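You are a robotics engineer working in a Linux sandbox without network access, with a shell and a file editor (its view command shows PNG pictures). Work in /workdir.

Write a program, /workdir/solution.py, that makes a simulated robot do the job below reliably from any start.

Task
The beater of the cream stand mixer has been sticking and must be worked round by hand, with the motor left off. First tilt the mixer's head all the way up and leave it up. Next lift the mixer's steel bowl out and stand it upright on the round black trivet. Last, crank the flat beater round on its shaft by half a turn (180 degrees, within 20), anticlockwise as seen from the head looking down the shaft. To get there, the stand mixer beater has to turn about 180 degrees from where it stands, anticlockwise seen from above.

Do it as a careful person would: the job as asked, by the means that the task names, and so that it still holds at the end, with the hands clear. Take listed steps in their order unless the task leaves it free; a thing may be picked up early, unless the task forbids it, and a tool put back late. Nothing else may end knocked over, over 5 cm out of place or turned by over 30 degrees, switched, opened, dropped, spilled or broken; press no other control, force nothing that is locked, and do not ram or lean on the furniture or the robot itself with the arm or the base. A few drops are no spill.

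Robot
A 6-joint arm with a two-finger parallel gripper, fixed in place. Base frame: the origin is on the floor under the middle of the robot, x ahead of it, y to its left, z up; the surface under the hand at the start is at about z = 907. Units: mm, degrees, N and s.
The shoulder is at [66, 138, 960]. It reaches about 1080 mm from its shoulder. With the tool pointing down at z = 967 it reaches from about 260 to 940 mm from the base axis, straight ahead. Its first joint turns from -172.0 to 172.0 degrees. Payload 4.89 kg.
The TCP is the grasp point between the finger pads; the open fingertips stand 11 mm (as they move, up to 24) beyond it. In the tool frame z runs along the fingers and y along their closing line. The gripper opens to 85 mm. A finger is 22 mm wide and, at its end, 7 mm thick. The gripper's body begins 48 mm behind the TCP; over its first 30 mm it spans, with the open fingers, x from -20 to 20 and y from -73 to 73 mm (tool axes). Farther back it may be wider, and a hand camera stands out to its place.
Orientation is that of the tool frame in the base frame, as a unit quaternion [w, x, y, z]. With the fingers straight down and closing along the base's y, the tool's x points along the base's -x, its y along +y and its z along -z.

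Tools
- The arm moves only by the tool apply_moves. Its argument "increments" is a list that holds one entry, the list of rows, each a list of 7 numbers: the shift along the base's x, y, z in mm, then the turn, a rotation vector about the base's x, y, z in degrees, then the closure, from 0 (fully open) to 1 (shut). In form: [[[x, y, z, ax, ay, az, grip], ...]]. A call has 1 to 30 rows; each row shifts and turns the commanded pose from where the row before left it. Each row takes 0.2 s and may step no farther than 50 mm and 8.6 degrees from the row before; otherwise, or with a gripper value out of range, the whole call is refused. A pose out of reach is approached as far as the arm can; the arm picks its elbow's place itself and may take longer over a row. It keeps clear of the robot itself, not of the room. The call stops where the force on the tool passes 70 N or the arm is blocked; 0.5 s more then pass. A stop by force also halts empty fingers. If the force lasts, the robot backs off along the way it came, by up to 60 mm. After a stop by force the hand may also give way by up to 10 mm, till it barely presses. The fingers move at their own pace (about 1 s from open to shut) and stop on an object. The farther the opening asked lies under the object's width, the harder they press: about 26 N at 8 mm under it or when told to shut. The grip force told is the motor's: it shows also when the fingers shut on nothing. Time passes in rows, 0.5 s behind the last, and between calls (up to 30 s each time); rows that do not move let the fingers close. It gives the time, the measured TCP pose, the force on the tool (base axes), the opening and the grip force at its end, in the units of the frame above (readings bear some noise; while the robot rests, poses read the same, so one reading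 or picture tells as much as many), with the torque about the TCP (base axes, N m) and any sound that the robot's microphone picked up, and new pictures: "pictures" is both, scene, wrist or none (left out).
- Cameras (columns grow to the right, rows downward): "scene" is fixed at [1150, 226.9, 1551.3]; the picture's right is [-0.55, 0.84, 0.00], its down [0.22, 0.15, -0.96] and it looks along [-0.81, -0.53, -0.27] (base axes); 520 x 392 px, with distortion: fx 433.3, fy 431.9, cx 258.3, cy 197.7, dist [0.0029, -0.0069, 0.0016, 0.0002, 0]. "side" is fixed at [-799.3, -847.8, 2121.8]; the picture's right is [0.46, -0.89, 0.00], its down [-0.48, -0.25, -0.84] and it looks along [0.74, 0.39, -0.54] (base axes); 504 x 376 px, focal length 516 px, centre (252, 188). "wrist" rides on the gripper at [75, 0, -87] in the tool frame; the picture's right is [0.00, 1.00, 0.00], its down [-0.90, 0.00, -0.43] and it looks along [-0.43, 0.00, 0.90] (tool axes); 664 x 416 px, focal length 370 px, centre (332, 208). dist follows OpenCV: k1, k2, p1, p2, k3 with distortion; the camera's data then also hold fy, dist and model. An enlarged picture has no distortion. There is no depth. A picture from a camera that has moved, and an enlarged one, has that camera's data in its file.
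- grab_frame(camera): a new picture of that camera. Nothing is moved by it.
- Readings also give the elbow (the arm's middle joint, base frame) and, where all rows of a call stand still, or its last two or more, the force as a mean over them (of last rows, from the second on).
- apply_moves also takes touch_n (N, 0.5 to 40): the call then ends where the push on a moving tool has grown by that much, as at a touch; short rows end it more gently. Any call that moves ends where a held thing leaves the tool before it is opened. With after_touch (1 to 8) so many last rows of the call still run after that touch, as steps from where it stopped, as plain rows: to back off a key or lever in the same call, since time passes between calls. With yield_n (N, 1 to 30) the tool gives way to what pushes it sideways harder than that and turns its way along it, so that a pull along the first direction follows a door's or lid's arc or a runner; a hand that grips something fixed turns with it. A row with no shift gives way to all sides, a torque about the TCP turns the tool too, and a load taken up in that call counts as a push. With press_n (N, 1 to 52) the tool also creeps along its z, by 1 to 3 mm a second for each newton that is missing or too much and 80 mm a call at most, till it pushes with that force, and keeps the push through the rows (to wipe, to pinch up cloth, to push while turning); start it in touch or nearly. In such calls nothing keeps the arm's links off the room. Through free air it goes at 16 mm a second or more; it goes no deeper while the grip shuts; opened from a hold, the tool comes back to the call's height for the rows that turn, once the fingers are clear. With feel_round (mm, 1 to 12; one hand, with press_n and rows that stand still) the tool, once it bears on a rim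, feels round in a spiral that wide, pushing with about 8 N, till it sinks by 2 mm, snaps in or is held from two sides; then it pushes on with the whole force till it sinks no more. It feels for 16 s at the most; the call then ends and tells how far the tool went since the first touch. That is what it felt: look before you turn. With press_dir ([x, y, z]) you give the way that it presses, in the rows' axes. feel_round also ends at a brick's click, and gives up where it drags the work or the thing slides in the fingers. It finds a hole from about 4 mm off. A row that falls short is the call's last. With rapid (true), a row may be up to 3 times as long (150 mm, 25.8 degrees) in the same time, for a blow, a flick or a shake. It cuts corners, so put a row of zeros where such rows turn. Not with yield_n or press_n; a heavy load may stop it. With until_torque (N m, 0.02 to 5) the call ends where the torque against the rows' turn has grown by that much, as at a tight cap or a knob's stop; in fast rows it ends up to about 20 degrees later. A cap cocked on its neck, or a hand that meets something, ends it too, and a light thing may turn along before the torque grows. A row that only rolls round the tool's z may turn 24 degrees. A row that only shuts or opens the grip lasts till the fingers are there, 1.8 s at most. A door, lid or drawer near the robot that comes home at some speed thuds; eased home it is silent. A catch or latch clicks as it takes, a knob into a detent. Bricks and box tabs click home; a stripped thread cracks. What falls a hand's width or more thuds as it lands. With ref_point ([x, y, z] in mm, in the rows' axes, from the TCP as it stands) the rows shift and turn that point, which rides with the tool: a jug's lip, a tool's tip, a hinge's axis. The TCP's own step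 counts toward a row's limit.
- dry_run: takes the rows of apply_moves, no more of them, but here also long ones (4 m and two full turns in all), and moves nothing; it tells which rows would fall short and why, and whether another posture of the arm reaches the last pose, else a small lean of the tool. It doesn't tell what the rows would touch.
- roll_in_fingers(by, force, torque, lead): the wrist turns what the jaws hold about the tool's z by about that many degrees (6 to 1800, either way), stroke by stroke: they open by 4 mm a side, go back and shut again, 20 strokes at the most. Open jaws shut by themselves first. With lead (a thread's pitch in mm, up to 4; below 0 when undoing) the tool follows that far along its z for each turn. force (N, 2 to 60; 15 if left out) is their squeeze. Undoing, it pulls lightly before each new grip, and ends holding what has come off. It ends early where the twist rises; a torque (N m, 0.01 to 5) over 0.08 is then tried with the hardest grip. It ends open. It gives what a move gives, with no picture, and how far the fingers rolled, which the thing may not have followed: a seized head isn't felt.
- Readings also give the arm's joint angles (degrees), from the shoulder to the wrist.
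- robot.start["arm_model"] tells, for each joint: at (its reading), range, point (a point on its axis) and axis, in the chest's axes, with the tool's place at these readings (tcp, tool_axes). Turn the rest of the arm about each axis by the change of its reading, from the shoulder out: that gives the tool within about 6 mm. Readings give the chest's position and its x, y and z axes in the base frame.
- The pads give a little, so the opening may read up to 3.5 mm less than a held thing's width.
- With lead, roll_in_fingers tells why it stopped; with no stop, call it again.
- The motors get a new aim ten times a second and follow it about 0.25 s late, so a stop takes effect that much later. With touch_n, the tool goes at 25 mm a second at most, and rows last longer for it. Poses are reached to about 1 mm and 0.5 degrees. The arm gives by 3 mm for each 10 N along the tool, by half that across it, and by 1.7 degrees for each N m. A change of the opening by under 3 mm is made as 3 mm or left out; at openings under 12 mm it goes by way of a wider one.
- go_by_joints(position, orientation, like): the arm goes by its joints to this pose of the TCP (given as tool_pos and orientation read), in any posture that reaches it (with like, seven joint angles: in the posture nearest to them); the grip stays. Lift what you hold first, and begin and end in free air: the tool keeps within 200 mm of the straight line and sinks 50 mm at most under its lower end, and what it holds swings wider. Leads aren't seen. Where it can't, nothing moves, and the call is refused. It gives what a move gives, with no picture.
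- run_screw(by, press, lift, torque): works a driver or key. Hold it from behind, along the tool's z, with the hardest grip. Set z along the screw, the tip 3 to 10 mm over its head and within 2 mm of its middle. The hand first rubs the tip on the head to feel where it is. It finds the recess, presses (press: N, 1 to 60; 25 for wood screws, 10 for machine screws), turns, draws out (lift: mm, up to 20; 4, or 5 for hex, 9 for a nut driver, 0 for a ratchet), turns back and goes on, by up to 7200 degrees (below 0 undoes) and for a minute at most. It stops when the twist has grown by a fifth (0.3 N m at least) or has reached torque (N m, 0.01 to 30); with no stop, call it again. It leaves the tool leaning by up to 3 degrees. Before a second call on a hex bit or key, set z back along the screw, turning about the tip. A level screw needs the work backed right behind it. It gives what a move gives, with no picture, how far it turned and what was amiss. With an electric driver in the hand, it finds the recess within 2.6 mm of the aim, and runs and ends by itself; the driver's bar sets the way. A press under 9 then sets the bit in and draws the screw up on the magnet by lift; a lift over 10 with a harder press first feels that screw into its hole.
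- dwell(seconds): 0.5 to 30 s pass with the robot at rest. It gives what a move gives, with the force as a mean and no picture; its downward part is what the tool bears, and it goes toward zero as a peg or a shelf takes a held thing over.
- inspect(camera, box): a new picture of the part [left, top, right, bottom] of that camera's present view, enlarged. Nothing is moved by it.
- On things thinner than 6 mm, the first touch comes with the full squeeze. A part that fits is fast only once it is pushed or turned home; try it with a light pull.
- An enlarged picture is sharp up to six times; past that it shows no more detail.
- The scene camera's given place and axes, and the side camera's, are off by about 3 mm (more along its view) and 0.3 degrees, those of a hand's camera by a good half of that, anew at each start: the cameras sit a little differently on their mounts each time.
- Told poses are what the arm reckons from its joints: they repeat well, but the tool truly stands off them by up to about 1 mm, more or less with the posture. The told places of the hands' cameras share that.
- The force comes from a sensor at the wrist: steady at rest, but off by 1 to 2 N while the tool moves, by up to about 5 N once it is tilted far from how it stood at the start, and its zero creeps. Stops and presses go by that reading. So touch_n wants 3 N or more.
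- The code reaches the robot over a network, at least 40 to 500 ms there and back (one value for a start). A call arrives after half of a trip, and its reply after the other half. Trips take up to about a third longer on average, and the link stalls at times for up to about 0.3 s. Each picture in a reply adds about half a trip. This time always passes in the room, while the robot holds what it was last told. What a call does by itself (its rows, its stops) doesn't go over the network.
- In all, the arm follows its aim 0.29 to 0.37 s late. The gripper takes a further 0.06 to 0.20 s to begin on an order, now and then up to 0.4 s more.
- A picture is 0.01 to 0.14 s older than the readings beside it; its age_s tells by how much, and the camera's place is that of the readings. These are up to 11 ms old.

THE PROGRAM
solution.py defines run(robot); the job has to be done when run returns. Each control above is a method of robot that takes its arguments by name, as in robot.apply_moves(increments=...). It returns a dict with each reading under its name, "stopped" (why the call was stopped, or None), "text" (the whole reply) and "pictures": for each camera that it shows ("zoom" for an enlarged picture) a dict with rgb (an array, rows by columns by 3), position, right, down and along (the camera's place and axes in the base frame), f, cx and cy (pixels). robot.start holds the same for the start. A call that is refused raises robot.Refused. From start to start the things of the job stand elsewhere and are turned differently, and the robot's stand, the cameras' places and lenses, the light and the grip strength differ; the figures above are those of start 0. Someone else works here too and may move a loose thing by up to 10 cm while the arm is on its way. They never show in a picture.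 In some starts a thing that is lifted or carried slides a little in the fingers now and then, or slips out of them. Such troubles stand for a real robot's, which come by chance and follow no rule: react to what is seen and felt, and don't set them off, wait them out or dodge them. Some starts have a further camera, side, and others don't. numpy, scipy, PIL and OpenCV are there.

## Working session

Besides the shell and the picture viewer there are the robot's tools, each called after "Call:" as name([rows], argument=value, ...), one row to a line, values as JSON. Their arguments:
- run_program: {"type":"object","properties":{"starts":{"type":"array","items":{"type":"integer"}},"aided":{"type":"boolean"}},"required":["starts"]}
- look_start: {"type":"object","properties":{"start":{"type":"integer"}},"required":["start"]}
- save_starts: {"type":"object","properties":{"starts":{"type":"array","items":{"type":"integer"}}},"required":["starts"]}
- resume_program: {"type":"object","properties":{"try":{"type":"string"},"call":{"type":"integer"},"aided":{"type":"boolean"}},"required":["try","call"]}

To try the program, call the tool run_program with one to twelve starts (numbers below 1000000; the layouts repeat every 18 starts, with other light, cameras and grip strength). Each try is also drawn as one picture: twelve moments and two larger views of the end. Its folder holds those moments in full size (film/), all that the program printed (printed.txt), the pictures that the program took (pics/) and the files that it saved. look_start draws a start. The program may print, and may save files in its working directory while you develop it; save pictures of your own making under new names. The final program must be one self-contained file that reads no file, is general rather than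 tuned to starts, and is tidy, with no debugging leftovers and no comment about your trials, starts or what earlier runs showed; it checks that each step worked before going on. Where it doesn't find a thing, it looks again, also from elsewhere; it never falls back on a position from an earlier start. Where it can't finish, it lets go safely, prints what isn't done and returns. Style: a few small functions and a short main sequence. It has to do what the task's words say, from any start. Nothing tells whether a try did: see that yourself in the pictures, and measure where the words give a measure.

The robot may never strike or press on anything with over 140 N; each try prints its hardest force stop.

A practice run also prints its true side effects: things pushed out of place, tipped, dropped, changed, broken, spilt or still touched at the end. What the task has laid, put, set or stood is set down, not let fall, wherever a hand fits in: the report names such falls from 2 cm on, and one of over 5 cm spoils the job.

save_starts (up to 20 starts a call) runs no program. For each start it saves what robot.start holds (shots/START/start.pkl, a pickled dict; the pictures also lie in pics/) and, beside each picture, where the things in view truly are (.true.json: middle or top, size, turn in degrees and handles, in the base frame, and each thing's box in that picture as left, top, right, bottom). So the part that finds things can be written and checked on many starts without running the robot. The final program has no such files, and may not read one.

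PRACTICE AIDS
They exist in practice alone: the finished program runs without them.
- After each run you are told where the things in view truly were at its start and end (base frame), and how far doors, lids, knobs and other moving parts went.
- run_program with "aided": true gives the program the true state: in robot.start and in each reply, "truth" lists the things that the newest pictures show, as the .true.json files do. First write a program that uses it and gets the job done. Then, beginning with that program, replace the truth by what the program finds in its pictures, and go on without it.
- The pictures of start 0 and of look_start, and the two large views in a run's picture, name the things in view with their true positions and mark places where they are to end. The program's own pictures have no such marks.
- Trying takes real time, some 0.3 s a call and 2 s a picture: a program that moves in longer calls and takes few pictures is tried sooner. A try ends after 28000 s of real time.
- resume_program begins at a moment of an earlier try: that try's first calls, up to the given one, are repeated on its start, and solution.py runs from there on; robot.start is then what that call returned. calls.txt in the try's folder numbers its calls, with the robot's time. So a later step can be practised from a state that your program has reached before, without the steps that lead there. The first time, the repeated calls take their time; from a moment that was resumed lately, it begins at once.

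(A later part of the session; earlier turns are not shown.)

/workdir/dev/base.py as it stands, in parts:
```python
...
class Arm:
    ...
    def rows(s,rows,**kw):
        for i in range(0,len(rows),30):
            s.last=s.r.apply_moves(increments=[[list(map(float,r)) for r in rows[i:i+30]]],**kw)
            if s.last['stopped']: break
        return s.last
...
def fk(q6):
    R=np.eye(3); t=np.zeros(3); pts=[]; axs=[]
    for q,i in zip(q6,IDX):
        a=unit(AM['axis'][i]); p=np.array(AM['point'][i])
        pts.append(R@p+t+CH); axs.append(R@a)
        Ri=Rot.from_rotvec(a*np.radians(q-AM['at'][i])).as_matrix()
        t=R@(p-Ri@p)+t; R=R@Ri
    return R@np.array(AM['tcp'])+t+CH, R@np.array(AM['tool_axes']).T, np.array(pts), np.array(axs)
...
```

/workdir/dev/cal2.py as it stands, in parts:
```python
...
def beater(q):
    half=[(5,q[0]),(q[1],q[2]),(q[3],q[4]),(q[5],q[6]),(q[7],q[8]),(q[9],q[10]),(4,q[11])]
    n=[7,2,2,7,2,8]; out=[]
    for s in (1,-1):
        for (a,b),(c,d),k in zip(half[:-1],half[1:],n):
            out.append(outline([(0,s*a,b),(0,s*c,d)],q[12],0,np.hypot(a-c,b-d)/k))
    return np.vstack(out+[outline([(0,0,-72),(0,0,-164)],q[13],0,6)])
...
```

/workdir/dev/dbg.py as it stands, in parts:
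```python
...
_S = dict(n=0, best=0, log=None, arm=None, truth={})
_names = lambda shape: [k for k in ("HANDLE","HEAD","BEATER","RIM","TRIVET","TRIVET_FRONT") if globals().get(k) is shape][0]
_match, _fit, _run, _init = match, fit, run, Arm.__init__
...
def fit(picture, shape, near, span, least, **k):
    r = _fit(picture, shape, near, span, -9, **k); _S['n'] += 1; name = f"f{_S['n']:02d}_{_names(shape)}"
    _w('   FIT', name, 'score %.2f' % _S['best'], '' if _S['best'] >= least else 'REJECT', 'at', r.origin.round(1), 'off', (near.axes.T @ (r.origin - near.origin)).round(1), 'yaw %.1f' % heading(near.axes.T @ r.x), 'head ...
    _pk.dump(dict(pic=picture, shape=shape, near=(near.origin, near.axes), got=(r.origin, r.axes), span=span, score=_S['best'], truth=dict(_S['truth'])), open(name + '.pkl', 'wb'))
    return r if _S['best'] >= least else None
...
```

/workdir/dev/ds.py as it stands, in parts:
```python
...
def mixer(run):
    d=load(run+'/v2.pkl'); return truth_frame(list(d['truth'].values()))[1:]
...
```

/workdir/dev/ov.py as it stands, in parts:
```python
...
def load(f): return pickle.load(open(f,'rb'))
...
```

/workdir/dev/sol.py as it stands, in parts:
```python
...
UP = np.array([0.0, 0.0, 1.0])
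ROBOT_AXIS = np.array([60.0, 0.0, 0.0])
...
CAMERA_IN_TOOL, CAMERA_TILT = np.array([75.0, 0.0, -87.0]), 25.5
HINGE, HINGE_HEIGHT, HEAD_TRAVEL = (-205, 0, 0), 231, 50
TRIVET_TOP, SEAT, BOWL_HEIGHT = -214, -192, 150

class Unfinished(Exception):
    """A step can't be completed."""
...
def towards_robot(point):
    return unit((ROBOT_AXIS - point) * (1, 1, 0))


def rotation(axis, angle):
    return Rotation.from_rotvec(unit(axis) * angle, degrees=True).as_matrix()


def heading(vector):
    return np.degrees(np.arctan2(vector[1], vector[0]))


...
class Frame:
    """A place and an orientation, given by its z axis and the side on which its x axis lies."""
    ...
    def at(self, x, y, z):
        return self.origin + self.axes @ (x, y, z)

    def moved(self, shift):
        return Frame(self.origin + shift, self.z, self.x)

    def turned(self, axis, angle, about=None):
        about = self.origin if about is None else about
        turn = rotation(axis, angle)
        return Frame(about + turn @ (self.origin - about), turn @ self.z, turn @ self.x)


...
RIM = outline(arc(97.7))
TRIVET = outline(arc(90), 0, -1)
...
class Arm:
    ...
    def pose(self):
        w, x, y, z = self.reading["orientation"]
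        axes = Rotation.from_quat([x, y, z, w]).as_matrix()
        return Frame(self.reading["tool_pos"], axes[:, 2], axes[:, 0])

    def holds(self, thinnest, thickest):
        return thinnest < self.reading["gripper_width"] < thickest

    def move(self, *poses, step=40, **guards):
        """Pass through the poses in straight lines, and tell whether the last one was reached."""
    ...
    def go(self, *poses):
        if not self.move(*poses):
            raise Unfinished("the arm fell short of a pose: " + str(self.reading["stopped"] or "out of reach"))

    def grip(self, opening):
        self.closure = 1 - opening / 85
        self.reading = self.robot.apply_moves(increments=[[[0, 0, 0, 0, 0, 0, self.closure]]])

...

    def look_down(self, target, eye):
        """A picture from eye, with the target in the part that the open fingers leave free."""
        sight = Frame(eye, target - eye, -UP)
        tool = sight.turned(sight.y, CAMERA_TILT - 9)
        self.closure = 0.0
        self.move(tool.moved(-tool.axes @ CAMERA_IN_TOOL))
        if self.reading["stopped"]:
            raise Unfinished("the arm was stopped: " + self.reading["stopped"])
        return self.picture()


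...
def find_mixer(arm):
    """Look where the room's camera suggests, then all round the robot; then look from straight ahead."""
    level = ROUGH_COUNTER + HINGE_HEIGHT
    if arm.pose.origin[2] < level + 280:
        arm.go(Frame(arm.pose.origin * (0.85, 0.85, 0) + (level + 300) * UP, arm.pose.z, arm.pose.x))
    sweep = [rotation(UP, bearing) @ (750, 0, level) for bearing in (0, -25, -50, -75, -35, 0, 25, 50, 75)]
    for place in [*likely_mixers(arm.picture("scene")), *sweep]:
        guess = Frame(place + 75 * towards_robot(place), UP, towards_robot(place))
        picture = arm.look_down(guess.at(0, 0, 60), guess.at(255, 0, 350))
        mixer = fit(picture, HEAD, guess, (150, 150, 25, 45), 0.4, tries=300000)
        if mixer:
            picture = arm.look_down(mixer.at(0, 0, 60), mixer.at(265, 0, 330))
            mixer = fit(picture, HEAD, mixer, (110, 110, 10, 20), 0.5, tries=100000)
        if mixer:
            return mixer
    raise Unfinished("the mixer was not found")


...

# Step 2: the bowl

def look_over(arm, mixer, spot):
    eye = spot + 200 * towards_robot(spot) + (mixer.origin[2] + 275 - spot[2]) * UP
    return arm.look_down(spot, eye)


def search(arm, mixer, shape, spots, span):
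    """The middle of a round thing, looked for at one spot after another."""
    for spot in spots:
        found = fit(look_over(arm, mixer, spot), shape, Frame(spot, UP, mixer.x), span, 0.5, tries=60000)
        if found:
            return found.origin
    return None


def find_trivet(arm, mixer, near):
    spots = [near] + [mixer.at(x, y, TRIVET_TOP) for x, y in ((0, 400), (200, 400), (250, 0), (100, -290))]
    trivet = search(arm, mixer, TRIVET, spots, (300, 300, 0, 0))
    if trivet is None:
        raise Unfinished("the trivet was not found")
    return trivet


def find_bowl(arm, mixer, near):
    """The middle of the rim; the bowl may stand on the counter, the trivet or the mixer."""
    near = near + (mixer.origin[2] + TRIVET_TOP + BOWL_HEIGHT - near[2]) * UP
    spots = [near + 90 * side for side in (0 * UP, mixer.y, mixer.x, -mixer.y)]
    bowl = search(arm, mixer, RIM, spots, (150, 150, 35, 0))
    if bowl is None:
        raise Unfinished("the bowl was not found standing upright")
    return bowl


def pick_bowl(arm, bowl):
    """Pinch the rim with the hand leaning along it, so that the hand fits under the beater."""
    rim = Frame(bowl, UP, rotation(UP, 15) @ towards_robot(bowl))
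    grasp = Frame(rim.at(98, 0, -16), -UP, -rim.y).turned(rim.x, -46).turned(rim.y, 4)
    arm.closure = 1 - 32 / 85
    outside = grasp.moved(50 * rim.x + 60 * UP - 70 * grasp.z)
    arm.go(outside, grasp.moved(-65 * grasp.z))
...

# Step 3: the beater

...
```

```bash
cd /workdir; python3 - <<'E'
s=open('dev/base.py').read()
s+='''
def run(robot):
    a=Arm(robot); first=True
    for q4 in (60,110):
      for q2 in range(-40,31,10):
        line=''
        for q1 in range(-50,-151,-10):
            p,R=a.p,a.R; rows=[]
            q5=77.14+(q4-81.96)+(q2+4.95)
            for qq in ([-30,q2,q4,q5,90,0],[(q1-30)/2,q2,q4,q5,90,0],[q1+10,q2,q4,q5,90,0],[q1,q2,q4,q5,90,0]):
                P,M,_,_=fk(qq); rows.append([*map(float,P-p),*map(float,Rot.from_matrix(M@R.T).as_rotvec(degrees=True)),0.0]); p,R=P,M
            t=robot.dry_run(increments=[rows])['text']
            if first or ('body' in t and q2==0 and 'X' not in line and q4==60): print(t); first=False
            line+=' X' if 'body' in t else (' ?' if 'short by' in t else ' .')
        print(q4,'%4d'%q2,line)
'''
open('solution.py','w').write(s)
E
```

```text
(no output)
```

Call:
resume_program(try="015_start1000", call=1)

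```text
start 1000: the program ran to its end; ended at 44 s after 176 calls; force stops 0; side effects: mixer head was not taken as far as it goes; picture: runs/018_start1000/film.png
truly, at the start (base frame, mm): stand mixer head middle [762.0, -291.0, 1196.0], turned to -0.0 degrees (shut 0.0, open 50.0); mixer bowl middle [691.0, -249.0, 1026.0], turned -133.0 degrees; trivet top [521.0, -424.0, 929.0], turned -127.0 degrees; stand mixer beater middle [703.0, -235.0, 1038.0], turned to 0.0 degrees (shut 0.0, open 180.0)
truly, at the end (base frame, mm): stand mixer head middle [762.0, -291.0, 1196.0], turned to -0.0 degrees (shut 0.0, open 50.0); mixer bowl middle [691.0, -249.0, 1026.0], turned -133.0 degrees; trivet top [521.0, -424.0, 929.0], turned -127.0 degrees; stand mixer beater middle [703.0, -235.0, 1038.0], turned to 0.0 degrees (shut 0.0, open 180.0)
truly, parts that move: stand mixer head turns from 0 (shut) to 50 (open) degrees: -0 at the start, -0 to -0 on the way, -0 at the end; stand mixer beater turns from 0 (shut) to 180 (open) degrees: 0 at the start, 0 to 0 on the way, 0 at the end
every row is in reach
60  -40  . . . . . . . ? ? ? ?
60  -30  . . . . . . . . . . X
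60  -20  . . . . . X X X X X X
60  -10  . . . . X X X X X X X
would fall short: row 4 (row 4: the arm would meet the robot's body; short by 26.0 mm and 3.0 degrees; no clear posture reaches the last pose from here; it does with the tool turned by [0.0, 15.0, 0.0] degrees about the base axes)
60    0  . . . . X X X X X X X
60   10  . . . . . . . X X X X
60   20  . . . . . . X X X X X
60   30  . . . . . . . X X X X
110  -40  . . . . . . . . . X X
110  -30  . . . . . . . X X X X
110  -20  . . . . . . X X X X X
110  -10  . . . . . . X X X X X
110    0  . . . . . . . X X X X
110   10  . . . . . . . X X X X
110   20  . . . . . . X X X X X
110   30  . . . . . . . X X X X
```

```bash
cd /workdir/dev; python3 - <<'E'
s=open('sol.py').read()
a=s.index('# Step 2: the bowl'); b=s.index('# Step 3: the beater')
new='''# Step 2: the bowl

def near_side(point, swing):
    """Towards the robot; close to it, swung round so that the arm keeps clear of the robot's body."""
    distance = norm((ROBOT_AXIS - point)[:2])
    return rotation(UP, np.interp(distance, (400, 620), (swing, 0))) @ towards_robot(point)


def search(arm, mixer, shape, spot, span):
    """The frame of a round thing near the spot, looked for from the front, then from left and right."""
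    for eye in (spot + 200 * near_side(spot, -45), mixer.at(200, 20, 0), mixer.at(0, 480, 0)):
        picture = arm.look_down(spot, eye + (mixer.origin[2] + 275 - eye[2]) * UP)
        found = fit(picture, shape, Frame(spot, UP, mixer.x), span, 0.5, tries=60000)
        if found:
            return found
    return None


def find_trivet(arm, mixer):
    for x, y in ((100, 290), (250, 0), (100, -290)):
        trivet = search(arm, mixer, TRIVET, mixer.at(x, y, TRIVET_TOP), (300, 300, 0, 0))
        if trivet:
            return trivet
    raise Unfinished("the trivet was not found")


def find_bowl(arm, mixer, near):
    """The middle of the rim; the bowl may stand on the counter, the trivet or the mixer."""
    near = near + (mixer.origin[2] + TRIVET_TOP + BOWL_HEIGHT - near[2]) * UP
    bowl = search(arm, mixer, RIM, near, (150, 150, 35, 0))
    if not bowl:
        raise Unfinished("the bowl was not found standing upright")
    return bowl.origin


def rim_grasp(bowl):
    """A pinch on the rim, with the hand leaning along it so that it fits under the beater."""
    rim = Frame(bowl, UP, rotation(UP, 15) @ near_side(bowl, 50))
    return Frame(rim.at(98, 0, -16), -UP, -rim.y).turned(rim.x, -46).turned(rim.y, 4)


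def way_out(grasp):
    clear = grasp.moved(-65 * grasp.z)
    return clear, clear.moved(60 * UP - 45 * grasp.y)


def pick_bowl(arm, grasp):
    arm.closure = 1 - 32 / 85
    arm.go(*reversed(way_out(grasp)))
    arm.move(grasp, step=15, touch_n=6)
    if norm(arm.pose.origin - grasp.origin) < 10:
        arm.grip(0)
        if arm.holds(1, 12):
            arm.move(grasp.moved(8 * UP), grasp.moved(18 * UP - 10 * grasp.y), step=5)
            arm.carrying = arm.holds(1, 12)


def release_bowl(arm):
    """Lower a carried bowl until it stands; then open and draw the fingers out."""
    if arm.carrying:
        arm.move(arm.pose.moved(-80 * UP), step=5, touch_n=9)
        arm.carrying = False
    arm.grip(32)
    arm.move(*way_out(arm.pose))


def move_bowl(arm, mixer):
    """Carry the bowl low over the counter; take it up again until it is seen to stand squarely."""
    arm.go(Frame(mixer.at(150, 60, 300), -UP, mixer.x).turned(mixer.y, 20))
    trivet = find_trivet(arm, mixer)
    bowl = find_bowl(arm, mixer, mixer.origin)
    for _ in range(6):
        grasp = rim_grasp(bowl)
        pick_bowl(arm, grasp)
        if arm.carrying:
            arm.move(rim_grasp(trivet.at(0, 0, BOWL_HEIGHT + 25)), step=20)
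            arm.carrying = arm.holds(1, 12)
        bowl = arm.pose.at(*grasp.axes.T @ (bowl - grasp.origin))
        release_bowl(arm)
        bowl = find_bowl(arm, mixer, bowl)
        trivet = search(arm, mixer, TRIVET_PART, trivet.origin, (120, 120, 0, 180)) or trivet
        error = bowl - trivet.at(0, 0, BOWL_HEIGHT)
        if norm(error[:2]) < 20 and abs(error[2]) < 9:
            return
    raise Unfinished("the bowl does not stand on the trivet")


'''
s=s[:a]+new+s[b:]
s=s.replace('TRIVET_FRONT','TRIVET_PART').replace("TRIVET_TOP, SEAT, BOWL_HEIGHT = -214, -192, 150","TRIVET_TOP, BOWL_HEIGHT = -214, 150")
open('sol.py','w').write(s)
d=open('dbg.py').read().replace('TRIVET_FRONT','TRIVET_PART'); open('dbg.py','w').write(d)
E
cat > kin.py <<'E'
import pickle,numpy as np,base,sol
from sol import *
L=pickle.load(open('layouts.pkl','rb'))
def q(f):
    b=heading(f.origin-ROBOT_AXIS)
    return base.ik(f.origin,f.axes,[b-20,0,80,70,80,0])
def look(target,eye):
    sight = Frame(eye, target - eye, -UP); tool = sight.turned(sight.y, CAMERA_TILT - 9); return tool.moved(-tool.axes @ CAMERA_IN_TOOL)
def f(x): return 'None' if x is None else str(np.round(x[[0,1,2,5]]).astype(int).tolist())
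for i in (8,9,0,2,10,16):
    d,pv,A=L[i]; m=Frame(pv+A[:,0]*205,UP,A[:,0]); t0=np.array(d['trivet']['top'])
    for sh in ((0,0),(100,0),(0,100),(-100,0)):
        t=t0+m.axes@(*sh,0); g=rim_grasp(t+150*UP)
        eyes=[e+(m.origin[2]+275-e[2])*UP for e in (t+200*near_side(t,-45),m.at(200,20,0),m.at(0,480,0))]
        print(i,sh,'g',f(q(g)),'out',f(q(way_out(g)[1])),'eyes',*[f(q(look(t,e))) for e in eyes])
E
python3 kin.py; grep -h "f0[78]_RIM" ../runs/015_start*/log.txt | sed -E 's/.*off//' | tr '\n' ' '
```

```text
8 (0, 0) g [-92, 10, 91, -8] out [-96, 15, 70, -11] eyes [-66, -19, 77, 37] [-41, 0, 58, 101] [-82, 33, 10, -173]
8 (100, 0) g [-101, -3, 105, -13] out [-105, 3, 84, -16] eyes [-71, -31, 82, 35] [-40, 0, 56, 121] None
8 (0, 100) g [-106, 11, 90, -4] out [-110, 16, 69, -7] eyes [-80, -18, 76, 30] [-38, 3, 54, 104] [-84, 24, 27, 164]
8 (-100, 0) g [-91, 14, 87, 7] out [-97, 16, 68, 3] eyes [-69, -11, 72, 11] [-41, 1, 58, 82] [-80, 25, 27, -152]
9 (0, 0) g [-87, 11, 90, -5] out [-92, 16, 69, -8] eyes [-62, -18, 75, 31] [-39, 1, 57, 96] [-79, 32, 11, -166]
9 (100, 0) g [-93, 0, 102, -12] out [-97, 5, 81, -15] eyes [-64, -28, 80, 36] [-38, 1, 56, 118] None
9 (0, 100) g [-100, 12, 88, -2] out [-105, 16, 68, -5] eyes [-76, -16, 74, 26] [-36, 3, 54, 101] [-81, 22, 30, 172]
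9 (-100, 0) g [-87, 14, 86, 11] out [-93, 16, 68, 7] eyes [-66, -9, 69, 6] [-38, 2, 57, 77] [-77, 26, 24, -143]
0 (0, 0) g [-92, 13, 89, 2] out [-97, 16, 69, -2] eyes [-68, -15, 75, 21] [-49, 0, 60, 84] None
0 (100, 0) g [-94, 5, 97, -10] out [-98, 10, 76, -13] eyes [-67, -24, 80, 37] [-48, -1, 61, 108] None
0 (0, 100) g [-104, 14, 88, 5] out [-109, 16, 69, 1] eyes [-81, -13, 74, 15] [-46, 1, 58, 90] [-85, 29, 21, 181]
0 (-100, 0) g [-90, 15, 87, 19] out [-97, 15, 71, 14] eyes [-71, -5, 68, -4] [-47, 2, 60, 65] None
2 (0, 0) g [-89, 14, 87, 11] out [-95, 16, 69, 7] eyes [-68, -10, 71, 6] [-45, 8, 52, 84] None
2 (100, 0) g [-90, 11, 90, -4] out [-94, 16, 70, -8] eyes [-64, -18, 77, 31] [-45, 6, 52, 106] None
2 (0, 100) g [-99, 15, 86, 15] out [-105, 16, 70, 10] eyes [-79, -7, 69, 1] [-42, 9, 49, 89] None
2 (-100, 0) g [-86, 16, 86, 31] out [-92, 14, 73, 25] eyes [-70, 3, 59, -16] [-44, 9, 51, 65] None
10 (0, 0) g [-75, 16, 86, 31] out [-81, 14, 73, 25] eyes [-58, 3, 59, -16] [-32, 6, 55, 61] None
10 (100, 0) g [-76, 14, 86, 11] out [-82, 16, 69, 7] eyes [-55, -9, 70, 6] [-34, 5, 55, 78] None
10 (0, 100) g [-83, 17, 85, 31] out [-90, 15, 72, 25] eyes [-67, 4, 58, -16] [-30, 5, 55, 72] [-67, 31, 21, -115]
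10 (-100, 0) g [-70, 29, 67, 35] out [-76, 28, 54, 30] eyes [-56, 19, 39, -13] [-30, 5, 57, 51] None
16 (0, 0) g [-76, 25, 74, 34] out [-82, 23, 61, 28] eyes [-61, 13, 46, -14] [-40, 11, 49, 52] None
16 (100, 0) g [-81, 15, 86, 24] out [-87, 14, 71, 19] eyes [-63, -2, 63, -10] [-42, 10, 49, 68] None
16 (0, 100) g [-84, 26, 72, 34] out [-90, 25, 58, 29] eyes [-69, 15, 44, -14] [-38, 10, 50, 63] None
16 (-100, 0) g [-72, 39, 51, 38] out [-77, 39, 35, 32] eyes [-59, 38, 8, -12] [-38, 10, 52, 42] None
 [  9.7 -31.3  -1.6] yaw -0.0 head 136.5  [-4.6 -0.9  0.1] yaw -0.0 head 136.2  [-3.5 -1.6  1.6] yaw 0.0 head 130.4  [-3.5 -1.1 -1.6] yaw 0.0 head 136.6  [-4.  -1.7 -2.4] yaw -0.0 head 131.1  [-2.  -0.9 21.8] yaw 0.0 head 133.0  [ -5.4 -14.4   0.2] yaw 0.0 head 133.0  [ 1.2 -4.9 -0.6] yaw 0.0 head 135.3  [ 1.5 -4.   1.7] yaw 0.0 head 137.7  [ 2.5 -4.9 -1.1] yaw -0.0 head 128.1  [ 0.7 -1.5  0.5] yaw 0.0 head 140.1  [-0.7 -1.1 -0. ] yaw -0.0 head 132.3  [-0.6  1.4 -2.4] yaw -0.0 head 137.8 
```

```bash
cd /workdir/dev; sed -i 's/near_side(bowl, 50)/near_side(bowl, 80)/; s/mixer.at(0, 480, 0)/mixer.at(110, 480, 0)/' sol.py; sed -i 's/m.at(0,480,0)/m.at(110,480,0)/' kin.py; python3 kin.py; cat sol.py dbg.py > ../solution.py
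```

```text
8 (0, 0) g [-81, 16, 83, -21] out [-83, 25, 57, -23] eyes [-66, -19, 77, 37] [-41, 0, 58, 101] [-86, 6, 53, -156]
8 (100, 0) g [-88, 3, 99, -25] out [-90, 10, 76, -27] eyes [-71, -31, 82, 35] [-40, 0, 56, 121] [-89, 9, 46, 182]
8 (0, 100) g [-97, 18, 81, -16] out [-100, 26, 55, -18] eyes [-80, -18, 76, 30] [-38, 3, 54, 104] [-90, -1, 64, 175]
8 (-100, 0) g [-87, 20, 78, -1] out [-92, 26, 55, -4] eyes [-69, -11, 72, 11] [-41, 1, 58, 82] [-83, 9, 50, -121]
9 (0, 0) g [-78, 18, 81, -17] out [-81, 26, 54, -19] eyes [-62, -18, 75, 31] [-39, 1, 57, 96] [-83, 7, 51, -146]
9 (100, 0) g [-80, 6, 96, -25] out [-82, 13, 72, -26] eyes [-64, -28, 80, 36] [-38, 1, 56, 118] [-86, 9, 46, -170]
9 (0, 100) g [-92, 19, 79, -13] out [-96, 27, 53, -15] eyes [-76, -16, 74, 26] [-36, 3, 54, 101] [-84, 0, 63, -167]
9 (-100, 0) g [-84, 20, 78, 4] out [-89, 24, 57, 1] eyes [-66, -9, 69, 6] [-38, 2, 57, 77] [-80, 11, 47, -113]
0 (0, 0) g [-85, 20, 79, -8] out [-89, 27, 55, -11] eyes [-68, -15, 75, 21] [-49, 0, 60, 84] [-88, 14, 43, -141]
0 (100, 0) g [-83, 12, 90, -23] out [-85, 19, 66, -25] eyes [-67, -24, 80, 37] [-48, -1, 61, 108] [-90, 15, 40, -165]
0 (0, 100) g [-98, 20, 79, -4] out [-103, 26, 55, -7] eyes [-81, -13, 74, 15] [-46, 1, 58, 90] [-88, 7, 56, -151]
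0 (-100, 0) g [-89, 19, 82, 14] out [-95, 20, 64, 10] eyes [-71, -5, 68, -4] [-47, 2, 60, 65] [-87, 17, 40, -112]
2 (0, 0) g [-86, 20, 79, 4] out [-91, 24, 58, 1] eyes [-68, -10, 71, 6] [-45, 8, 52, 84] [-81, 23, 31, -137]
2 (100, 0) g [-81, 18, 81, -17] out [-84, 26, 56, -18] eyes [-64, -18, 77, 31] [-45, 6, 52, 106] [-83, 24, 27, -163]
2 (0, 100) g [-97, 19, 80, 9] out [-102, 22, 61, 5] eyes [-79, -7, 69, 1] [-42, 9, 49, 89] [-81, 14, 47, -149]
2 (-100, 0) g [-86, 16, 86, 31] out [-92, 14, 73, 25] eyes [-70, 3, 59, -16] [-44, 9, 51, 65] [-80, 28, 23, -107]
10 (0, 0) g [-75, 16, 86, 31] out [-81, 14, 73, 25] eyes [-58, 3, 59, -16] [-32, 6, 55, 61] [-74, 17, 39, -95]
10 (100, 0) g [-73, 20, 78, 4] out [-78, 24, 57, 1] eyes [-55, -9, 70, 6] [-34, 5, 55, 78] [-74, 14, 43, -119]
10 (0, 100) g [-83, 17, 85, 31] out [-90, 15, 72, 25] eyes [-67, 4, 58, -16] [-30, 5, 55, 72] [-72, 20, 37, -77]
10 (-100, 0) g [-70, 29, 67, 35] out [-76, 28, 54, 30] eyes [-56, 19, 39, -13] [-30, 5, 57, 51] [-76, 18, 38, -79]
16 (0, 0) g [-76, 25, 74, 34] out [-82, 23, 61, 28] eyes [-61, 13, 46, -14] [-40, 11, 49, 52] [-77, 36, 7, -95]
16 (100, 0) g [-80, 17, 83, 21] out [-87, 17, 68, 16] eyes [-63, -2, 63, -10] [-42, 10, 49, 68] [-77, 29, 19, -118]
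16 (0, 100) g [-84, 26, 72, 34] out [-90, 25, 58, 29] eyes [-69, 15, 44, -14] [-38, 10, 50, 63] None
16 (-100, 0) g [-72, 39, 51, 38] out [-77, 39, 35, 32] eyes [-59, 38, 8, -12] [-38, 10, 52, 42] [-79, 39, 3, -80]
```

```bash
cd /workdir/dev; python3 - <<'E'
s=open('sol.py').read()
s=s.replace('''    def look_down(self, target, eye):
        """A picture from eye, with the target in the part that the open fingers leave free."""
        sight = Frame(eye, target - eye, -UP)
''','''    def look_down(self, target, eye, top):
        """A picture from eye, its top to that side, with the target clear of the open fingers."""
        sight = Frame(eye, target - eye, top)
''')
s=s.replace("guess.at(255, 0, 350))","guess.at(255, 0, 350), guess.x)").replace("mixer.at(265, 0, 330))","mixer.at(265, 0, 330), mixer.x)")
s=s.replace("eye + (mixer.origin[2] + 275 - eye[2]) * UP)","eye + (mixer.origin[2] + 275 - eye[2]) * UP, towards_robot(spot))")
s=s.replace("mixer.at(110, 480, 0)","mixer.at(100, 450, 0)")
open('sol.py','w').write(s)
k=open('kin.py').read().replace("target - eye, -UP)","target - eye, towards_robot(target))").replace("110,480","100,450"); open('kin.py','w').write(k)
E
python3 kin.py | sed 's/g .*eyes//'; cat sol.py dbg.py > ../solution.py
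```

```text
8 (0, 0)  [-51, -11, 71, 8] [-34, 25, 29, 33] None
8 (100, 0)  [-50, -21, 77, 12] [-36, 28, 24, 37] None
8 (0, 100)  [-67, -11, 71, 5] [-34, 25, 27, 45] None
8 (-100, 0)  [-61, -9, 70, -5] [-33, 20, 36, 29] None
9 (0, 0)  [-48, -11, 71, 5] [-31, 25, 28, 30] None
9 (100, 0)  [-44, -19, 76, 11] [-33, 29, 22, 33] None
9 (0, 100)  [-63, -11, 71, 3] [-31, 26, 25, 42] None
9 (-100, 0)  [-59, -7, 68, -8] [-30, 21, 35, 27] None
0 (0, 0)  [-57, -11, 72, 0] [-39, 21, 36, 24] None
0 (100, 0)  [-50, -15, 75, 10] [-41, 25, 30, 28] None
0 (0, 100)  [-72, -10, 72, -3] [-39, 22, 34, 36] None
0 (-100, 0)  [-68, -5, 67, -12] [-38, 17, 43, 21] None
2 (0, 0)  [-62, -8, 70, -8] [-37, 33, 15, 24] None
2 (100, 0)  [-51, -11, 72, 5] None None
2 (0, 100)  [-74, -6, 69, -10] [-36, 35, 11, 35] None
2 (-100, 0)  [-70, 3, 59, -16] [-35, 26, 28, 20] None
10 (0, 0)  [-58, 3, 59, -16] [-23, 20, 37, 20] None
10 (100, 0)  [-49, -8, 69, -7] [-25, 25, 28, 22] None
10 (0, 100)  [-67, 4, 58, -16] [-23, 22, 34, 30] None
10 (-100, 0)  [-56, 19, 39, -13] [-22, 16, 44, 17] [-77, 36, 9, -35]
16 (0, 0)  [-61, 13, 46, -14] [-32, 24, 32, 15] None
16 (100, 0)  [-62, -1, 63, -14] [-33, 30, 21, 18] None
16 (0, 100)  [-69, 15, 44, -14] [-31, 25, 30, 24] None
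16 (-100, 0)  [-59, 38, 8, -12] [-31, 19, 41, 11] None
```

```bash
cd /workdir/dev; python3 - <<'E'
s=open('sol.py').read()
s=s.replace('''    for eye in (spot + 200 * near_side(spot, -45), mixer.at(200, 20, 0), mixer.at(100, 450, 0)):
        picture = arm.look_down(spot, eye + (mixer.origin[2] + 275 - eye[2]) * UP, towards_robot(spot))
''','''    front = spot + 200 * near_side(spot, -30) + (mixer.origin[2] + 275 - spot[2]) * UP
    for eye in (front, mixer.at(240, 20, 275), mixer.at(130, 450, 180)):
        picture = arm.look_down(spot, eye, towards_robot(spot))
''')
open('sol.py','w').write(s)
k=open('kin.py').read().replace("eyes=[e+(m.origin[2]+275-e[2])*UP for e in (t+200*near_side(t,-45),m.at(200,20,0),m.at(100,450,0))]","eyes=[t+200*near_side(t,-30)+489*UP,m.at(240,20,275),m.at(130,450,180)]"); open('kin.py','w').write(k)
E
python3 kin.py | sed 's/g .*eyes//' | awk 'NR%4!=2||NR<7'; cat sol.py dbg.py > ../solution.py
```

```text
8 (0, 0)  [-60, -19, 77, -2] [-33, 16, 41, 33] [-84, 27, 43, -30]
8 (100, 0)  [-62, -30, 82, -1] [-35, 19, 37, 37] [-83, 31, 39, -25]
8 (0, 100)  [-75, -17, 76, -4] [-32, 17, 39, 46] [-84, 25, 46, -11]
8 (-100, 0)  [-67, -12, 72, -10] [-31, 13, 46, 30] [-86, 22, 48, -33]
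9 (0, 0)  [-57, -17, 76, -4] [-30, 17, 40, 30] [-82, 26, 43, -34]
9 (100, 0)  [-55, -27, 80, -1] [-31, 20, 36, 33] [-80, 30, 39, -31]
9 (0, 100)  [-71, -16, 75, -6] [-29, 17, 38, 43] [-82, 24, 47, -16]
9 (-100, 0)  [-64, -9, 70, -12] [-28, 13, 45, 27] [-84, 21, 49, -36]
0 (0, 0)  [-64, -15, 76, -7] [-38, 13, 47, 24] [-88, 33, 34, -37]
0 (0, 100)  [-78, -13, 75, -9] [-38, 14, 45, 36] [-88, 30, 38, -21]
0 (-100, 0)  [-70, -5, 68, -14] [-36, 9, 52, 21] [-90, 27, 41, -39]
2 (0, 0)  [-66, -10, 71, -12] [-35, 22, 35, 24] None
2 (0, 100)  [-78, -7, 69, -13] [-35, 22, 33, 34] [-81, 43, 16, -18]
2 (-100, 0)  [-70, 3, 59, -16] [-34, 17, 42, 20] [-83, 38, 24, -35]
10 (0, 0)  [-58, 3, 59, -16] [-21, 13, 47, 20] [-79, 20, 51, -39]
10 (0, 100)  [-67, 4, 58, -16] [-21, 15, 45, 30] [-78, 18, 55, -27]
10 (-100, 0)  [-56, 19, 39, -13] [-20, 9, 53, 18] [-81, 15, 58, -37]
16 (0, 0)  [-61, 13, 46, -14] [-30, 15, 45, 15] [-82, 34, 28, -38]
16 (0, 100)  [-69, 15, 44, -14] [-30, 16, 43, 23] [-81, 30, 35, -27]
16 (-100, 0)  [-59, 38, 8, -12] [-29, 11, 51, 11] [-84, 27, 40, -36]
```

Call:
run_program(starts=[1000,1002,1005,1008,1012,1013,1014,1015,1016,1017,1018,1019])

```text
start 1000: the program ran to its end; ended at 149 s after 68 calls; force stops 0; side effects: none; picture: runs/019_start1000/film.png
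truly, at the start (base frame, mm): stand mixer head middle [762.0, -291.0, 1196.0], turned to -0.0 degrees (shut 0.0, open 50.0); mixer bowl middle [691.0, -249.0, 1026.0], turned -133.0 degrees; trivet top [521.0, -424.0, 929.0], turned -127.0 degrees; stand mixer beater middle [703.0, -235.0, 1038.0], turned to 0.0 degrees (shut 0.0, open 180.0)
truly, at the end (base frame, mm): stand mixer head middle [824.0, -349.0, 1272.0], turned to 49.9 degrees (shut 0.0, open 50.0); mixer bowl middle [505.0, -425.0, 1004.0], turned -156.0 degrees; trivet top [521.0, -424.0, 929.0], turned -127.0 degrees; stand mixer beater middle [698.0, -230.0, 1232.0], turned to 181.2 degrees (shut 0.0, open 180.0); stand mixer speed dial middle [810.0, -436.0, 1217.0], turned to 0.0 degrees (shut 0.0, open 120.0); stand mixer middle [754.0, -283.0, 1023.0], turned -133.0 degrees
truly, parts that move: stand mixer head turns from 0 (shut) to 50 (open) degrees: -0 at the start, -0 to 50 on the way, 49.9 at the end; stand mixer beater turns from 0 (shut) to 180 (open) degrees: 0 at the start, 0 to 181.3 on the way, 181.2 at the end; stand mixer speed dial turns from 0 (shut) to 120 (open) degrees: 0 at the start, 0 to 0 on the way, 0 at the end; wall unit top drawer slides from 0 (shut) to 420 (open) mm: 0 at the start, 0 to 0 on the way, 0 at the end
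Done: the head is up, the bowl is on the trivet and the beater has made half a turn.

start 1002: the program ran to its end; ended at 140 s after 68 calls; force stops 0; side effects: none; picture: runs/019_start1002/film.png
truly, at the start (base frame, mm): stand mixer head middle [675.0, -408.0, 1202.0], turned to -0.0 degrees (shut 0.0, open 50.0); mixer bowl middle [609.0, -358.0, 1032.0], turned -140.0 degrees; trivet top [309.0, -371.0, 934.0], turned -132.0 degrees; stand mixer beater middle [623.0, -346.0, 1044.0], turned to 0.0 degrees (shut 0.0, open 180.0)
truly, at the end (base frame, mm): stand mixer head middle [731.0, -473.0, 1278.0], turned to 50.0 degrees (shut 0.0, open 50.0); mixer bowl middle [310.0, -390.0, 1009.0], turned -95.0 degrees; trivet top [309.0, -371.0, 934.0], turned -132.0 degrees; stand mixer beater middle [618.0, -341.0, 1238.0], turned to 179.5 degrees (shut 0.0, open 180.0); stand mixer speed dial middle [707.0, -558.0, 1223.0], turned to 0.0 degrees (shut 0.0, open 120.0); stand mixer middle [668.0, -400.0, 1028.0], turned -140.0 degrees; trivet middle [309.0, -371.0, 925.0], turned -132.0 degrees
truly, parts that move: stand mixer head turns from 0 (shut) to 50 (open) degrees: -0 at the start, -0 to 50 on the way, 50 at the end; stand mixer beater turns from 0 (shut) to 180 (open) degrees: 0 at the start, -0.1 to 179.5 on the way, 179.5 at the end; stand mixer speed dial turns from 0 (shut) to 120 (open) degrees: 0 at the start, 0 to 0 on the way, 0 at the end; wall unit top drawer slides from 0 (shut) to 420 (open) mm: 0 at the start, 0 to 0 on the way, 0 at the end
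Done: the head is up, the bowl is on the trivet and the beater has made half a turn.

start 1005: the program ran to its end; ended at 144 s after 70 calls; force stops 0; side effects: none; picture: runs/019_start1005/film.png
truly, at the start (base frame, mm): stand mixer head middle [755.0, -353.0, 1192.0], turned to -0.0 degrees (shut 0.0, open 50.0); mixer bowl middle [686.0, -307.0, 1022.0], turned -137.0 degrees; trivet top [354.0, -395.0, 924.0], turned -131.0 degrees; stand mixer beater middle [699.0, -294.0, 1033.0], turned to 0.0 degrees (shut 0.0, open 180.0)
truly, at the end (base frame, mm): stand mixer head middle [813.0, -415.0, 1268.0], turned to 50.0 degrees (shut 0.0, open 50.0); mixer bowl middle [342.0, -407.0, 999.0], turned -117.0 degrees; trivet top [354.0, -395.0, 924.0], turned -131.0 degrees; stand mixer beater middle [695.0, -289.0, 1228.0], turned to 179.2 degrees (shut 0.0, open 180.0); stand mixer speed dial middle [794.0, -502.0, 1212.0], turned to 0.0 degrees (shut 0.0, open 120.0); stand mixer middle [747.0, -345.0, 1018.0], turned -137.0 degrees
truly, parts that move: stand mixer head turns from 0 (shut) to 50 (open) degrees: -0 at the start, -0 to 50 on the way, 50 at the end; stand mixer beater turns from 0 (shut) to 180 (open) degrees: 0 at the start, -0.1 to 179.2 on the way, 179.2 at the end; stand mixer speed dial turns from 0 (shut) to 120 (open) degrees: 0 at the start, 0 to 0 on the way, 0 at the end; wall unit top drawer slides from 0 (shut) to 420 (open) mm: 0 at the start, 0 to 0 on the way, 0 at the end
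Done: the head is up, the bowl is on the trivet and the beater has made half a turn.

start 1008: the program ran to its end; ended at 143 s after 68 calls; force stops 0; side effects: none; picture: runs/019_start1008/film.png
truly, at the start (base frame, mm): stand mixer head middle [673.0, -419.0, 1191.0], turned to -0.0 degrees (shut 0.0, open 50.0); mixer bowl middle [609.0, -367.0, 1021.0], turned -142.0 degrees; trivet top [311.0, -395.0, 924.0], turned -140.0 degrees; stand mixer beater middle [623.0, -355.0, 1033.0], turned to 0.0 degrees (shut 0.0, open 180.0)
truly, at the end (base frame, mm): stand mixer head middle [726.0, -486.0, 1267.0], turned to 49.9 degrees (shut 0.0, open 50.0); mixer bowl middle [298.0, -411.0, 999.0], turned -117.0 degrees; trivet top [311.0, -395.0, 924.0], turned -140.0 degrees; stand mixer beater middle [619.0, -350.0, 1227.0], turned to 180.2 degrees (shut 0.0, open 180.0); stand mixer speed dial middle [699.0, -570.0, 1212.0], turned to 0.0 degrees (shut 0.0, open 120.0); stand mixer middle [666.0, -410.0, 1018.0], turned -142.0 degrees; trivet middle [311.0, -395.0, 915.0], turned -140.0 degrees
truly, parts that move: stand mixer head turns from 0 (shut) to 50 (open) degrees: -0 at the start, -0 to 50 on the way, 49.9 at the end; stand mixer beater turns from 0 (shut) to 180 (open) degrees: 0 at the start, -0.6 to 180.2 on the way, 180.2 at the end; stand mixer speed dial turns from 0 (shut) to 120 (open) degrees: 0 at the start, 0 to 0 on the way, 0 at the end; wall unit top drawer slides from 0 (shut) to 420 (open) mm: 0 at the start, 0 to 0 on the way, 0 at the end
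Done: the head is up, the bowl is on the trivet and the beater has made half a turn.

start 1012: the program ran to its end; ended at 223 s after 116 calls; force stops 0; side effects: none; picture: runs/019_start1012/film.png
truly, at the start (base frame, mm): stand mixer head middle [737.0, -379.0, 1193.0], turned to -0.0 degrees (shut 0.0, open 50.0); mixer bowl middle [668.0, -333.0, 1023.0], turned -137.0 degrees; trivet top [399.0, -421.0, 926.0], turned -139.0 degrees; stand mixer beater middle [681.0, -320.0, 1035.0], turned to 0.0 degrees (shut 0.0, open 180.0)
truly, at the end (base frame, mm): stand mixer head middle [795.0, -441.0, 1269.0], turned to 50.0 degrees (shut 0.0, open 50.0); mixer bowl middle [390.0, -434.0, 1001.0], turned -128.0 degrees; trivet top [399.0, -421.0, 926.0], turned -139.0 degrees; stand mixer beater middle [677.0, -315.0, 1229.0], turned to 179.7 degrees (shut 0.0, open 180.0); stand mixer speed dial middle [776.0, -527.0, 1214.0], turned to 0.0 degrees (shut 0.0, open 120.0); stand mixer middle [729.0, -371.0, 1020.0], turned -137.0 degrees; trivet middle [399.0, -421.0, 917.0], turned -139.0 degrees
truly, parts that move: stand mixer head turns from 0 (shut) to 50 (open) degrees: -0 at the start, -0 to 50 on the way, 50 at the end; stand mixer beater turns from 0 (shut) to 180 (open) degrees: 0 at the start, -0.8 to 179.7 on the way, 179.7 at the end; stand mixer speed dial turns from 0 (shut) to 120 (open) degrees: 0 at the start, 0 to 0 on the way, 0 at the end; wall unit top drawer slides from 0 (shut) to 420 (open) mm: 0 at the start, 0 to 0 on the way, 0 at the end
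Done: the head is up, the bowl is on the trivet and the beater has made half a turn.

start 1013: the program ran to its end; ended at 149 s after 68 calls; force stops 0; side effects: none; picture: runs/019_start1013/film.png
truly, at the start (base frame, mm): stand mixer head middle [795.0, -233.0, 1203.0], turned to -0.0 degrees (shut 0.0, open 50.0); mixer bowl middle [720.0, -197.0, 1033.0], turned -129.0 degrees; trivet top [438.0, -369.0, 936.0], turned -120.0 degrees; stand mixer beater middle [732.0, -183.0, 1045.0], turned to 0.0 degrees (shut 0.0, open 180.0)
truly, at the end (base frame, mm): stand mixer head middle [861.0, -287.0, 1279.0], turned to 50.0 degrees (shut 0.0, open 50.0); mixer bowl middle [430.0, -381.0, 1011.0], turned -124.0 degrees; trivet top [438.0, -369.0, 936.0], turned -120.0 degrees; stand mixer beater middle [726.0, -178.0, 1239.0], turned to 180.3 degrees (shut 0.0, open 180.0); stand mixer speed dial middle [854.0, -375.0, 1224.0], turned to 0.0 degrees (shut 0.0, open 120.0); stand mixer middle [786.0, -227.0, 1030.0], turned -129.0 degrees
truly, parts that move: stand mixer head turns from 0 (shut) to 50 (open) degrees: -0 at the start, -0 to 50 on the way, 50 at the end; stand mixer beater turns from 0 (shut) to 180 (open) degrees: 0 at the start, 0 to 180.3 on the way, 180.3 at the end; stand mixer speed dial turns from 0 (shut) to 120 (open) degrees: 0 at the start, 0 to 0 on the way, 0 at the end
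Done: the head is up, the bowl is on the trivet and the beater has made half a turn.

start 1014: the program ran to its end; ended at 134 s after 68 calls; force stops 0; side effects: none; picture: runs/019_start1014/film.png
truly, at the start (base frame, mm): stand mixer head middle [694.0, -416.0, 1205.0], turned to -0.0 degrees (shut 0.0, open 50.0); mixer bowl middle [629.0, -364.0, 1035.0], turned -141.0 degrees; trivet top [331.0, -415.0, 937.0], turned -73.0 degrees; stand mixer beater middle [643.0, -353.0, 1047.0], turned to 0.0 degrees (shut 0.0, open 180.0)
truly, at the end (base frame, mm): stand mixer head middle [748.0, -482.0, 1281.0], turned to 50.0 degrees (shut 0.0, open 50.0); mixer bowl middle [322.0, -435.0, 1013.0], turned -124.0 degrees; trivet top [331.0, -415.0, 937.0], turned -73.0 degrees; stand mixer beater middle [639.0, -347.0, 1241.0], turned to 179.5 degrees (shut 0.0, open 180.0); stand mixer speed dial middle [722.0, -567.0, 1226.0], turned to 0.0 degrees (shut 0.0, open 120.0); stand mixer middle [687.0, -407.0, 1031.0], turned -141.0 degrees
truly, parts that move: stand mixer head turns from 0 (shut) to 50 (open) degrees: -0 at the start, -0 to 50 on the way, 50 at the end; stand mixer beater turns from 0 (shut) to 180 (open) degrees: 0 at the start, -0.1 to 179.6 on the way, 179.5 at the end; stand mixer speed dial turns from 0 (shut) to 120 (open) degrees: 0 at the start, 0 to 0 on the way, 0 at the end; wall unit top drawer slides from 0 (shut) to 420 (open) mm: 0 at the start, 0 to 0 on the way, 0 at the end
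Done: the head is up, the bowl is on the trivet and the beater has made half a turn.

start 1015: the program ran to its end; ended at 142 s after 68 calls; force stops 0; side effects: none; picture: runs/019_start1015/film.png
truly, at the start (base frame, mm): stand mixer head middle [710.0, -264.0, 1197.0], turned to -0.0 degrees (shut 0.0, open 50.0); mixer bowl middle [635.0, -228.0, 1027.0], turned -129.0 degrees; trivet top [328.0, -351.0, 929.0], turned -164.0 degrees; stand mixer beater middle [647.0, -213.0, 1038.0], turned to 0.0 degrees (shut 0.0, open 180.0)
truly, at the end (base frame, mm): stand mixer head middle [776.0, -317.0, 1273.0], turned to 49.9 degrees (shut 0.0, open 50.0); mixer bowl middle [322.0, -369.0, 1004.0], turned -102.0 degrees; trivet top [328.0, -351.0, 929.0], turned -164.0 degrees; stand mixer beater middle [641.0, -209.0, 1232.0], turned to 183.7 degrees (shut 0.0, open 180.0); stand mixer speed dial middle [769.0, -405.0, 1217.0], turned to 0.0 degrees (shut 0.0, open 120.0); stand mixer middle [701.0, -257.0, 1023.0], turned -129.0 degrees
truly, parts that move: stand mixer head turns from 0 (shut) to 50 (open) degrees: -0 at the start, -0 to 50 on the way, 49.9 at the end; stand mixer beater turns from 0 (shut) to 180 (open) degrees: 0 at the start, 0 to 183.7 on the way, 183.7 at the end; stand mixer speed dial turns from 0 (shut) to 120 (open) degrees: 0 at the start, 0 to 0 on the way, 0 at the end; wall unit top drawer slides from 0 (shut) to 420 (open) mm: 0 at the start, 0 to 0 on the way, 0 at the end
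Done: the head is up, the bowl is on the trivet and the beater has made half a turn.

start 1016: the program ran to its end; ended at 231 s after 104 calls; force stops 0; side effects: none; picture: runs/019_start1016/film.png
truly, at the start (base frame, mm): stand mixer head middle [696.0, -366.0, 1198.0], turned to -0.0 degrees (shut 0.0, open 50.0); mixer bowl middle [630.0, -315.0, 1028.0], turned -140.0 degrees; trivet top [271.0, -346.0, 930.0], turned 104.0 degrees; stand mixer beater middle [644.0, -304.0, 1040.0], turned to 0.0 degrees (shut 0.0, open 180.0)
truly, at the end (base frame, mm): stand mixer head middle [750.0, -432.0, 1274.0], turned to 50.0 degrees (shut 0.0, open 50.0); mixer bowl middle [256.0, -373.0, 1006.0], turned -98.0 degrees; trivet top [271.0, -345.0, 930.0], turned 104.0 degrees; stand mixer beater middle [640.0, -298.0, 1234.0], turned to 179.8 degrees (shut 0.0, open 180.0); stand mixer speed dial middle [726.0, -516.0, 1219.0], turned to 0.0 degrees (shut 0.0, open 120.0); stand mixer middle [689.0, -358.0, 1024.0], turned -140.0 degrees
truly, parts that move: stand mixer head turns from 0 (shut) to 50 (open) degrees: -0 at the start, -0 to 50 on the way, 50 at the end; stand mixer beater turns from 0 (shut) to 180 (open) degrees: 0 at the start, 0 to 179.8 on the way, 179.8 at the end; stand mixer speed dial turns from 0 (shut) to 120 (open) degrees: 0 at the start, 0 to 0 on the way, 0 at the end; wall unit top drawer slides from 0 (shut) to 420 (open) mm: 0 at the start, 0 to 0 on the way, 0 at the end
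Done: the head is up, the bowl is on the trivet and the beater has made half a turn.

start 1017: the program ran to its end; ended at 172 s after 68 calls; force stops 0; side effects: none; picture: runs/019_start1017/film.png
truly, at the start (base frame, mm): stand mixer head middle [713.0, -344.0, 1200.0], turned to -0.0 degrees (shut 0.0, open 50.0); mixer bowl middle [645.0, -295.0, 1030.0], turned -139.0 degrees; trivet top [315.0, -343.0, 933.0], turned -147.0 degrees; stand mixer beater middle [659.0, -283.0, 1042.0], turned to 0.0 degrees (shut 0.0, open 180.0)
truly, at the end (base frame, mm): stand mixer head middle [769.0, -408.0, 1276.0], turned to 50.0 degrees (shut 0.0, open 50.0); mixer bowl middle [315.0, -355.0, 1008.0], turned -92.0 degrees; trivet top [315.0, -343.0, 933.0], turned -147.0 degrees; stand mixer beater middle [654.0, -278.0, 1236.0], turned to 180.3 degrees (shut 0.0, open 180.0); stand mixer speed dial middle [747.0, -493.0, 1221.0], turned to 0.0 degrees (shut 0.0, open 120.0); stand mixer middle [705.0, -336.0, 1027.0], turned -139.0 degrees
truly, parts that move: stand mixer head turns from 0 (shut) to 50 (open) degrees: -0 at the start, -0 to 50 on the way, 50 at the end; stand mixer beater turns from 0 (shut) to 180 (open) degrees: 0 at the start, 0 to 180.3 on the way, 180.3 at the end; stand mixer speed dial turns from 0 (shut) to 120 (open) degrees: 0 at the start, 0 to 0 on the way, 0 at the end; wall unit top drawer slides from 0 (shut) to 420 (open) mm: 0 at the start, 0 to 0 on the way, 0 at the end
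Done: the head is up, the bowl is on the trivet and the beater has made half a turn.

start 1018: the program ran to its end; ended at 157 s after 68 calls; force stops 0; side effects: none; picture: runs/019_start1018/film.png
truly, at the start (base frame, mm): stand mixer head middle [762.0, -290.0, 1196.0], turned to -0.0 degrees (shut 0.0, open 50.0); mixer bowl middle [691.0, -248.0, 1026.0], turned -133.0 degrees; trivet top [522.0, -423.0, 929.0], turned -127.0 degrees; stand mixer beater middle [704.0, -235.0, 1038.0], turned to 0.0 degrees (shut 0.0, open 180.0)
truly, at the end (base frame, mm): stand mixer head middle [825.0, -349.0, 1272.0], turned to 50.0 degrees (shut 0.0, open 50.0); mixer bowl middle [504.0, -425.0, 1004.0], turned -156.0 degrees; trivet top [522.0, -423.0, 929.0], turned -127.0 degrees; stand mixer beater middle [699.0, -230.0, 1232.0], turned to 179.2 degrees (shut 0.0, open 180.0); stand mixer speed dial middle [811.0, -436.0, 1217.0], turned to 0.0 degrees (shut 0.0, open 120.0); stand mixer middle [755.0, -283.0, 1023.0], turned -133.0 degrees
truly, parts that move: stand mixer head turns from 0 (shut) to 50 (open) degrees: -0 at the start, -0 to 50 on the way, 50 at the end; stand mixer beater turns from 0 (shut) to 180 (open) degrees: 0 at the start, -0.2 to 179.2 on the way, 179.2 at the end; stand mixer speed dial turns from 0 (shut) to 120 (open) degrees: 0 at the start, 0 to 0 on the way, 0 at the end; wall unit top drawer slides from 0 (shut) to 420 (open) mm: 0 at the start, 0 to 0 on the way, 0 at the end
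Done: the head is up, the bowl is on the trivet and the beater has made half a turn.

start 1019: the program ran to its end; ended at 209 s after 92 calls; force stops 0; side effects: none; picture: runs/019_start1019/film.png
truly, at the start (base frame, mm): stand mixer head middle [752.0, -366.0, 1203.0], turned to -0.0 degrees (shut 0.0, open 50.0); mixer bowl middle [681.0, -323.0, 1033.0], turned -134.0 degrees; trivet top [361.0, -372.0, 936.0], turned 70.0 degrees; stand mixer beater middle [693.0, -310.0, 1045.0], turned to 0.0 degrees (shut 0.0, open 180.0)
truly, at the end (base frame, mm): stand mixer head middle [813.0, -425.0, 1279.0], turned to 50.0 degrees (shut 0.0, open 50.0); mixer bowl middle [355.0, -386.0, 1011.0], turned -110.0 degrees; trivet top [358.0, -364.0, 936.0], turned 68.0 degrees; stand mixer beater middle [688.0, -305.0, 1239.0], turned to 179.1 degrees (shut 0.0, open 180.0); stand mixer speed dial middle [798.0, -512.0, 1224.0], turned to 0.0 degrees (shut 0.0, open 120.0); stand mixer middle [744.0, -359.0, 1030.0], turned -134.0 degrees; trivet middle [358.0, -364.0, 927.0], turned 68.0 degrees
truly, parts that move: stand mixer head turns from 0 (shut) to 50 (open) degrees: -0 at the start, -0 to 50 on the way, 50 at the end; stand mixer beater turns from 0 (shut) to 180 (open) degrees: 0 at the start, 0 to 179.2 on the way, 179.1 at the end; stand mixer speed dial turns from 0 (shut) to 120 (open) degrees: 0 at the start, 0 to 0 on the way, 0 at the end; wall unit top drawer slides from 0 (shut) to 420 (open) mm: 0 at the start, 0 to 0 on the way, 0 at the end
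Done: the head is up, the bowl is on the trivet and the beater has made half a turn.
```

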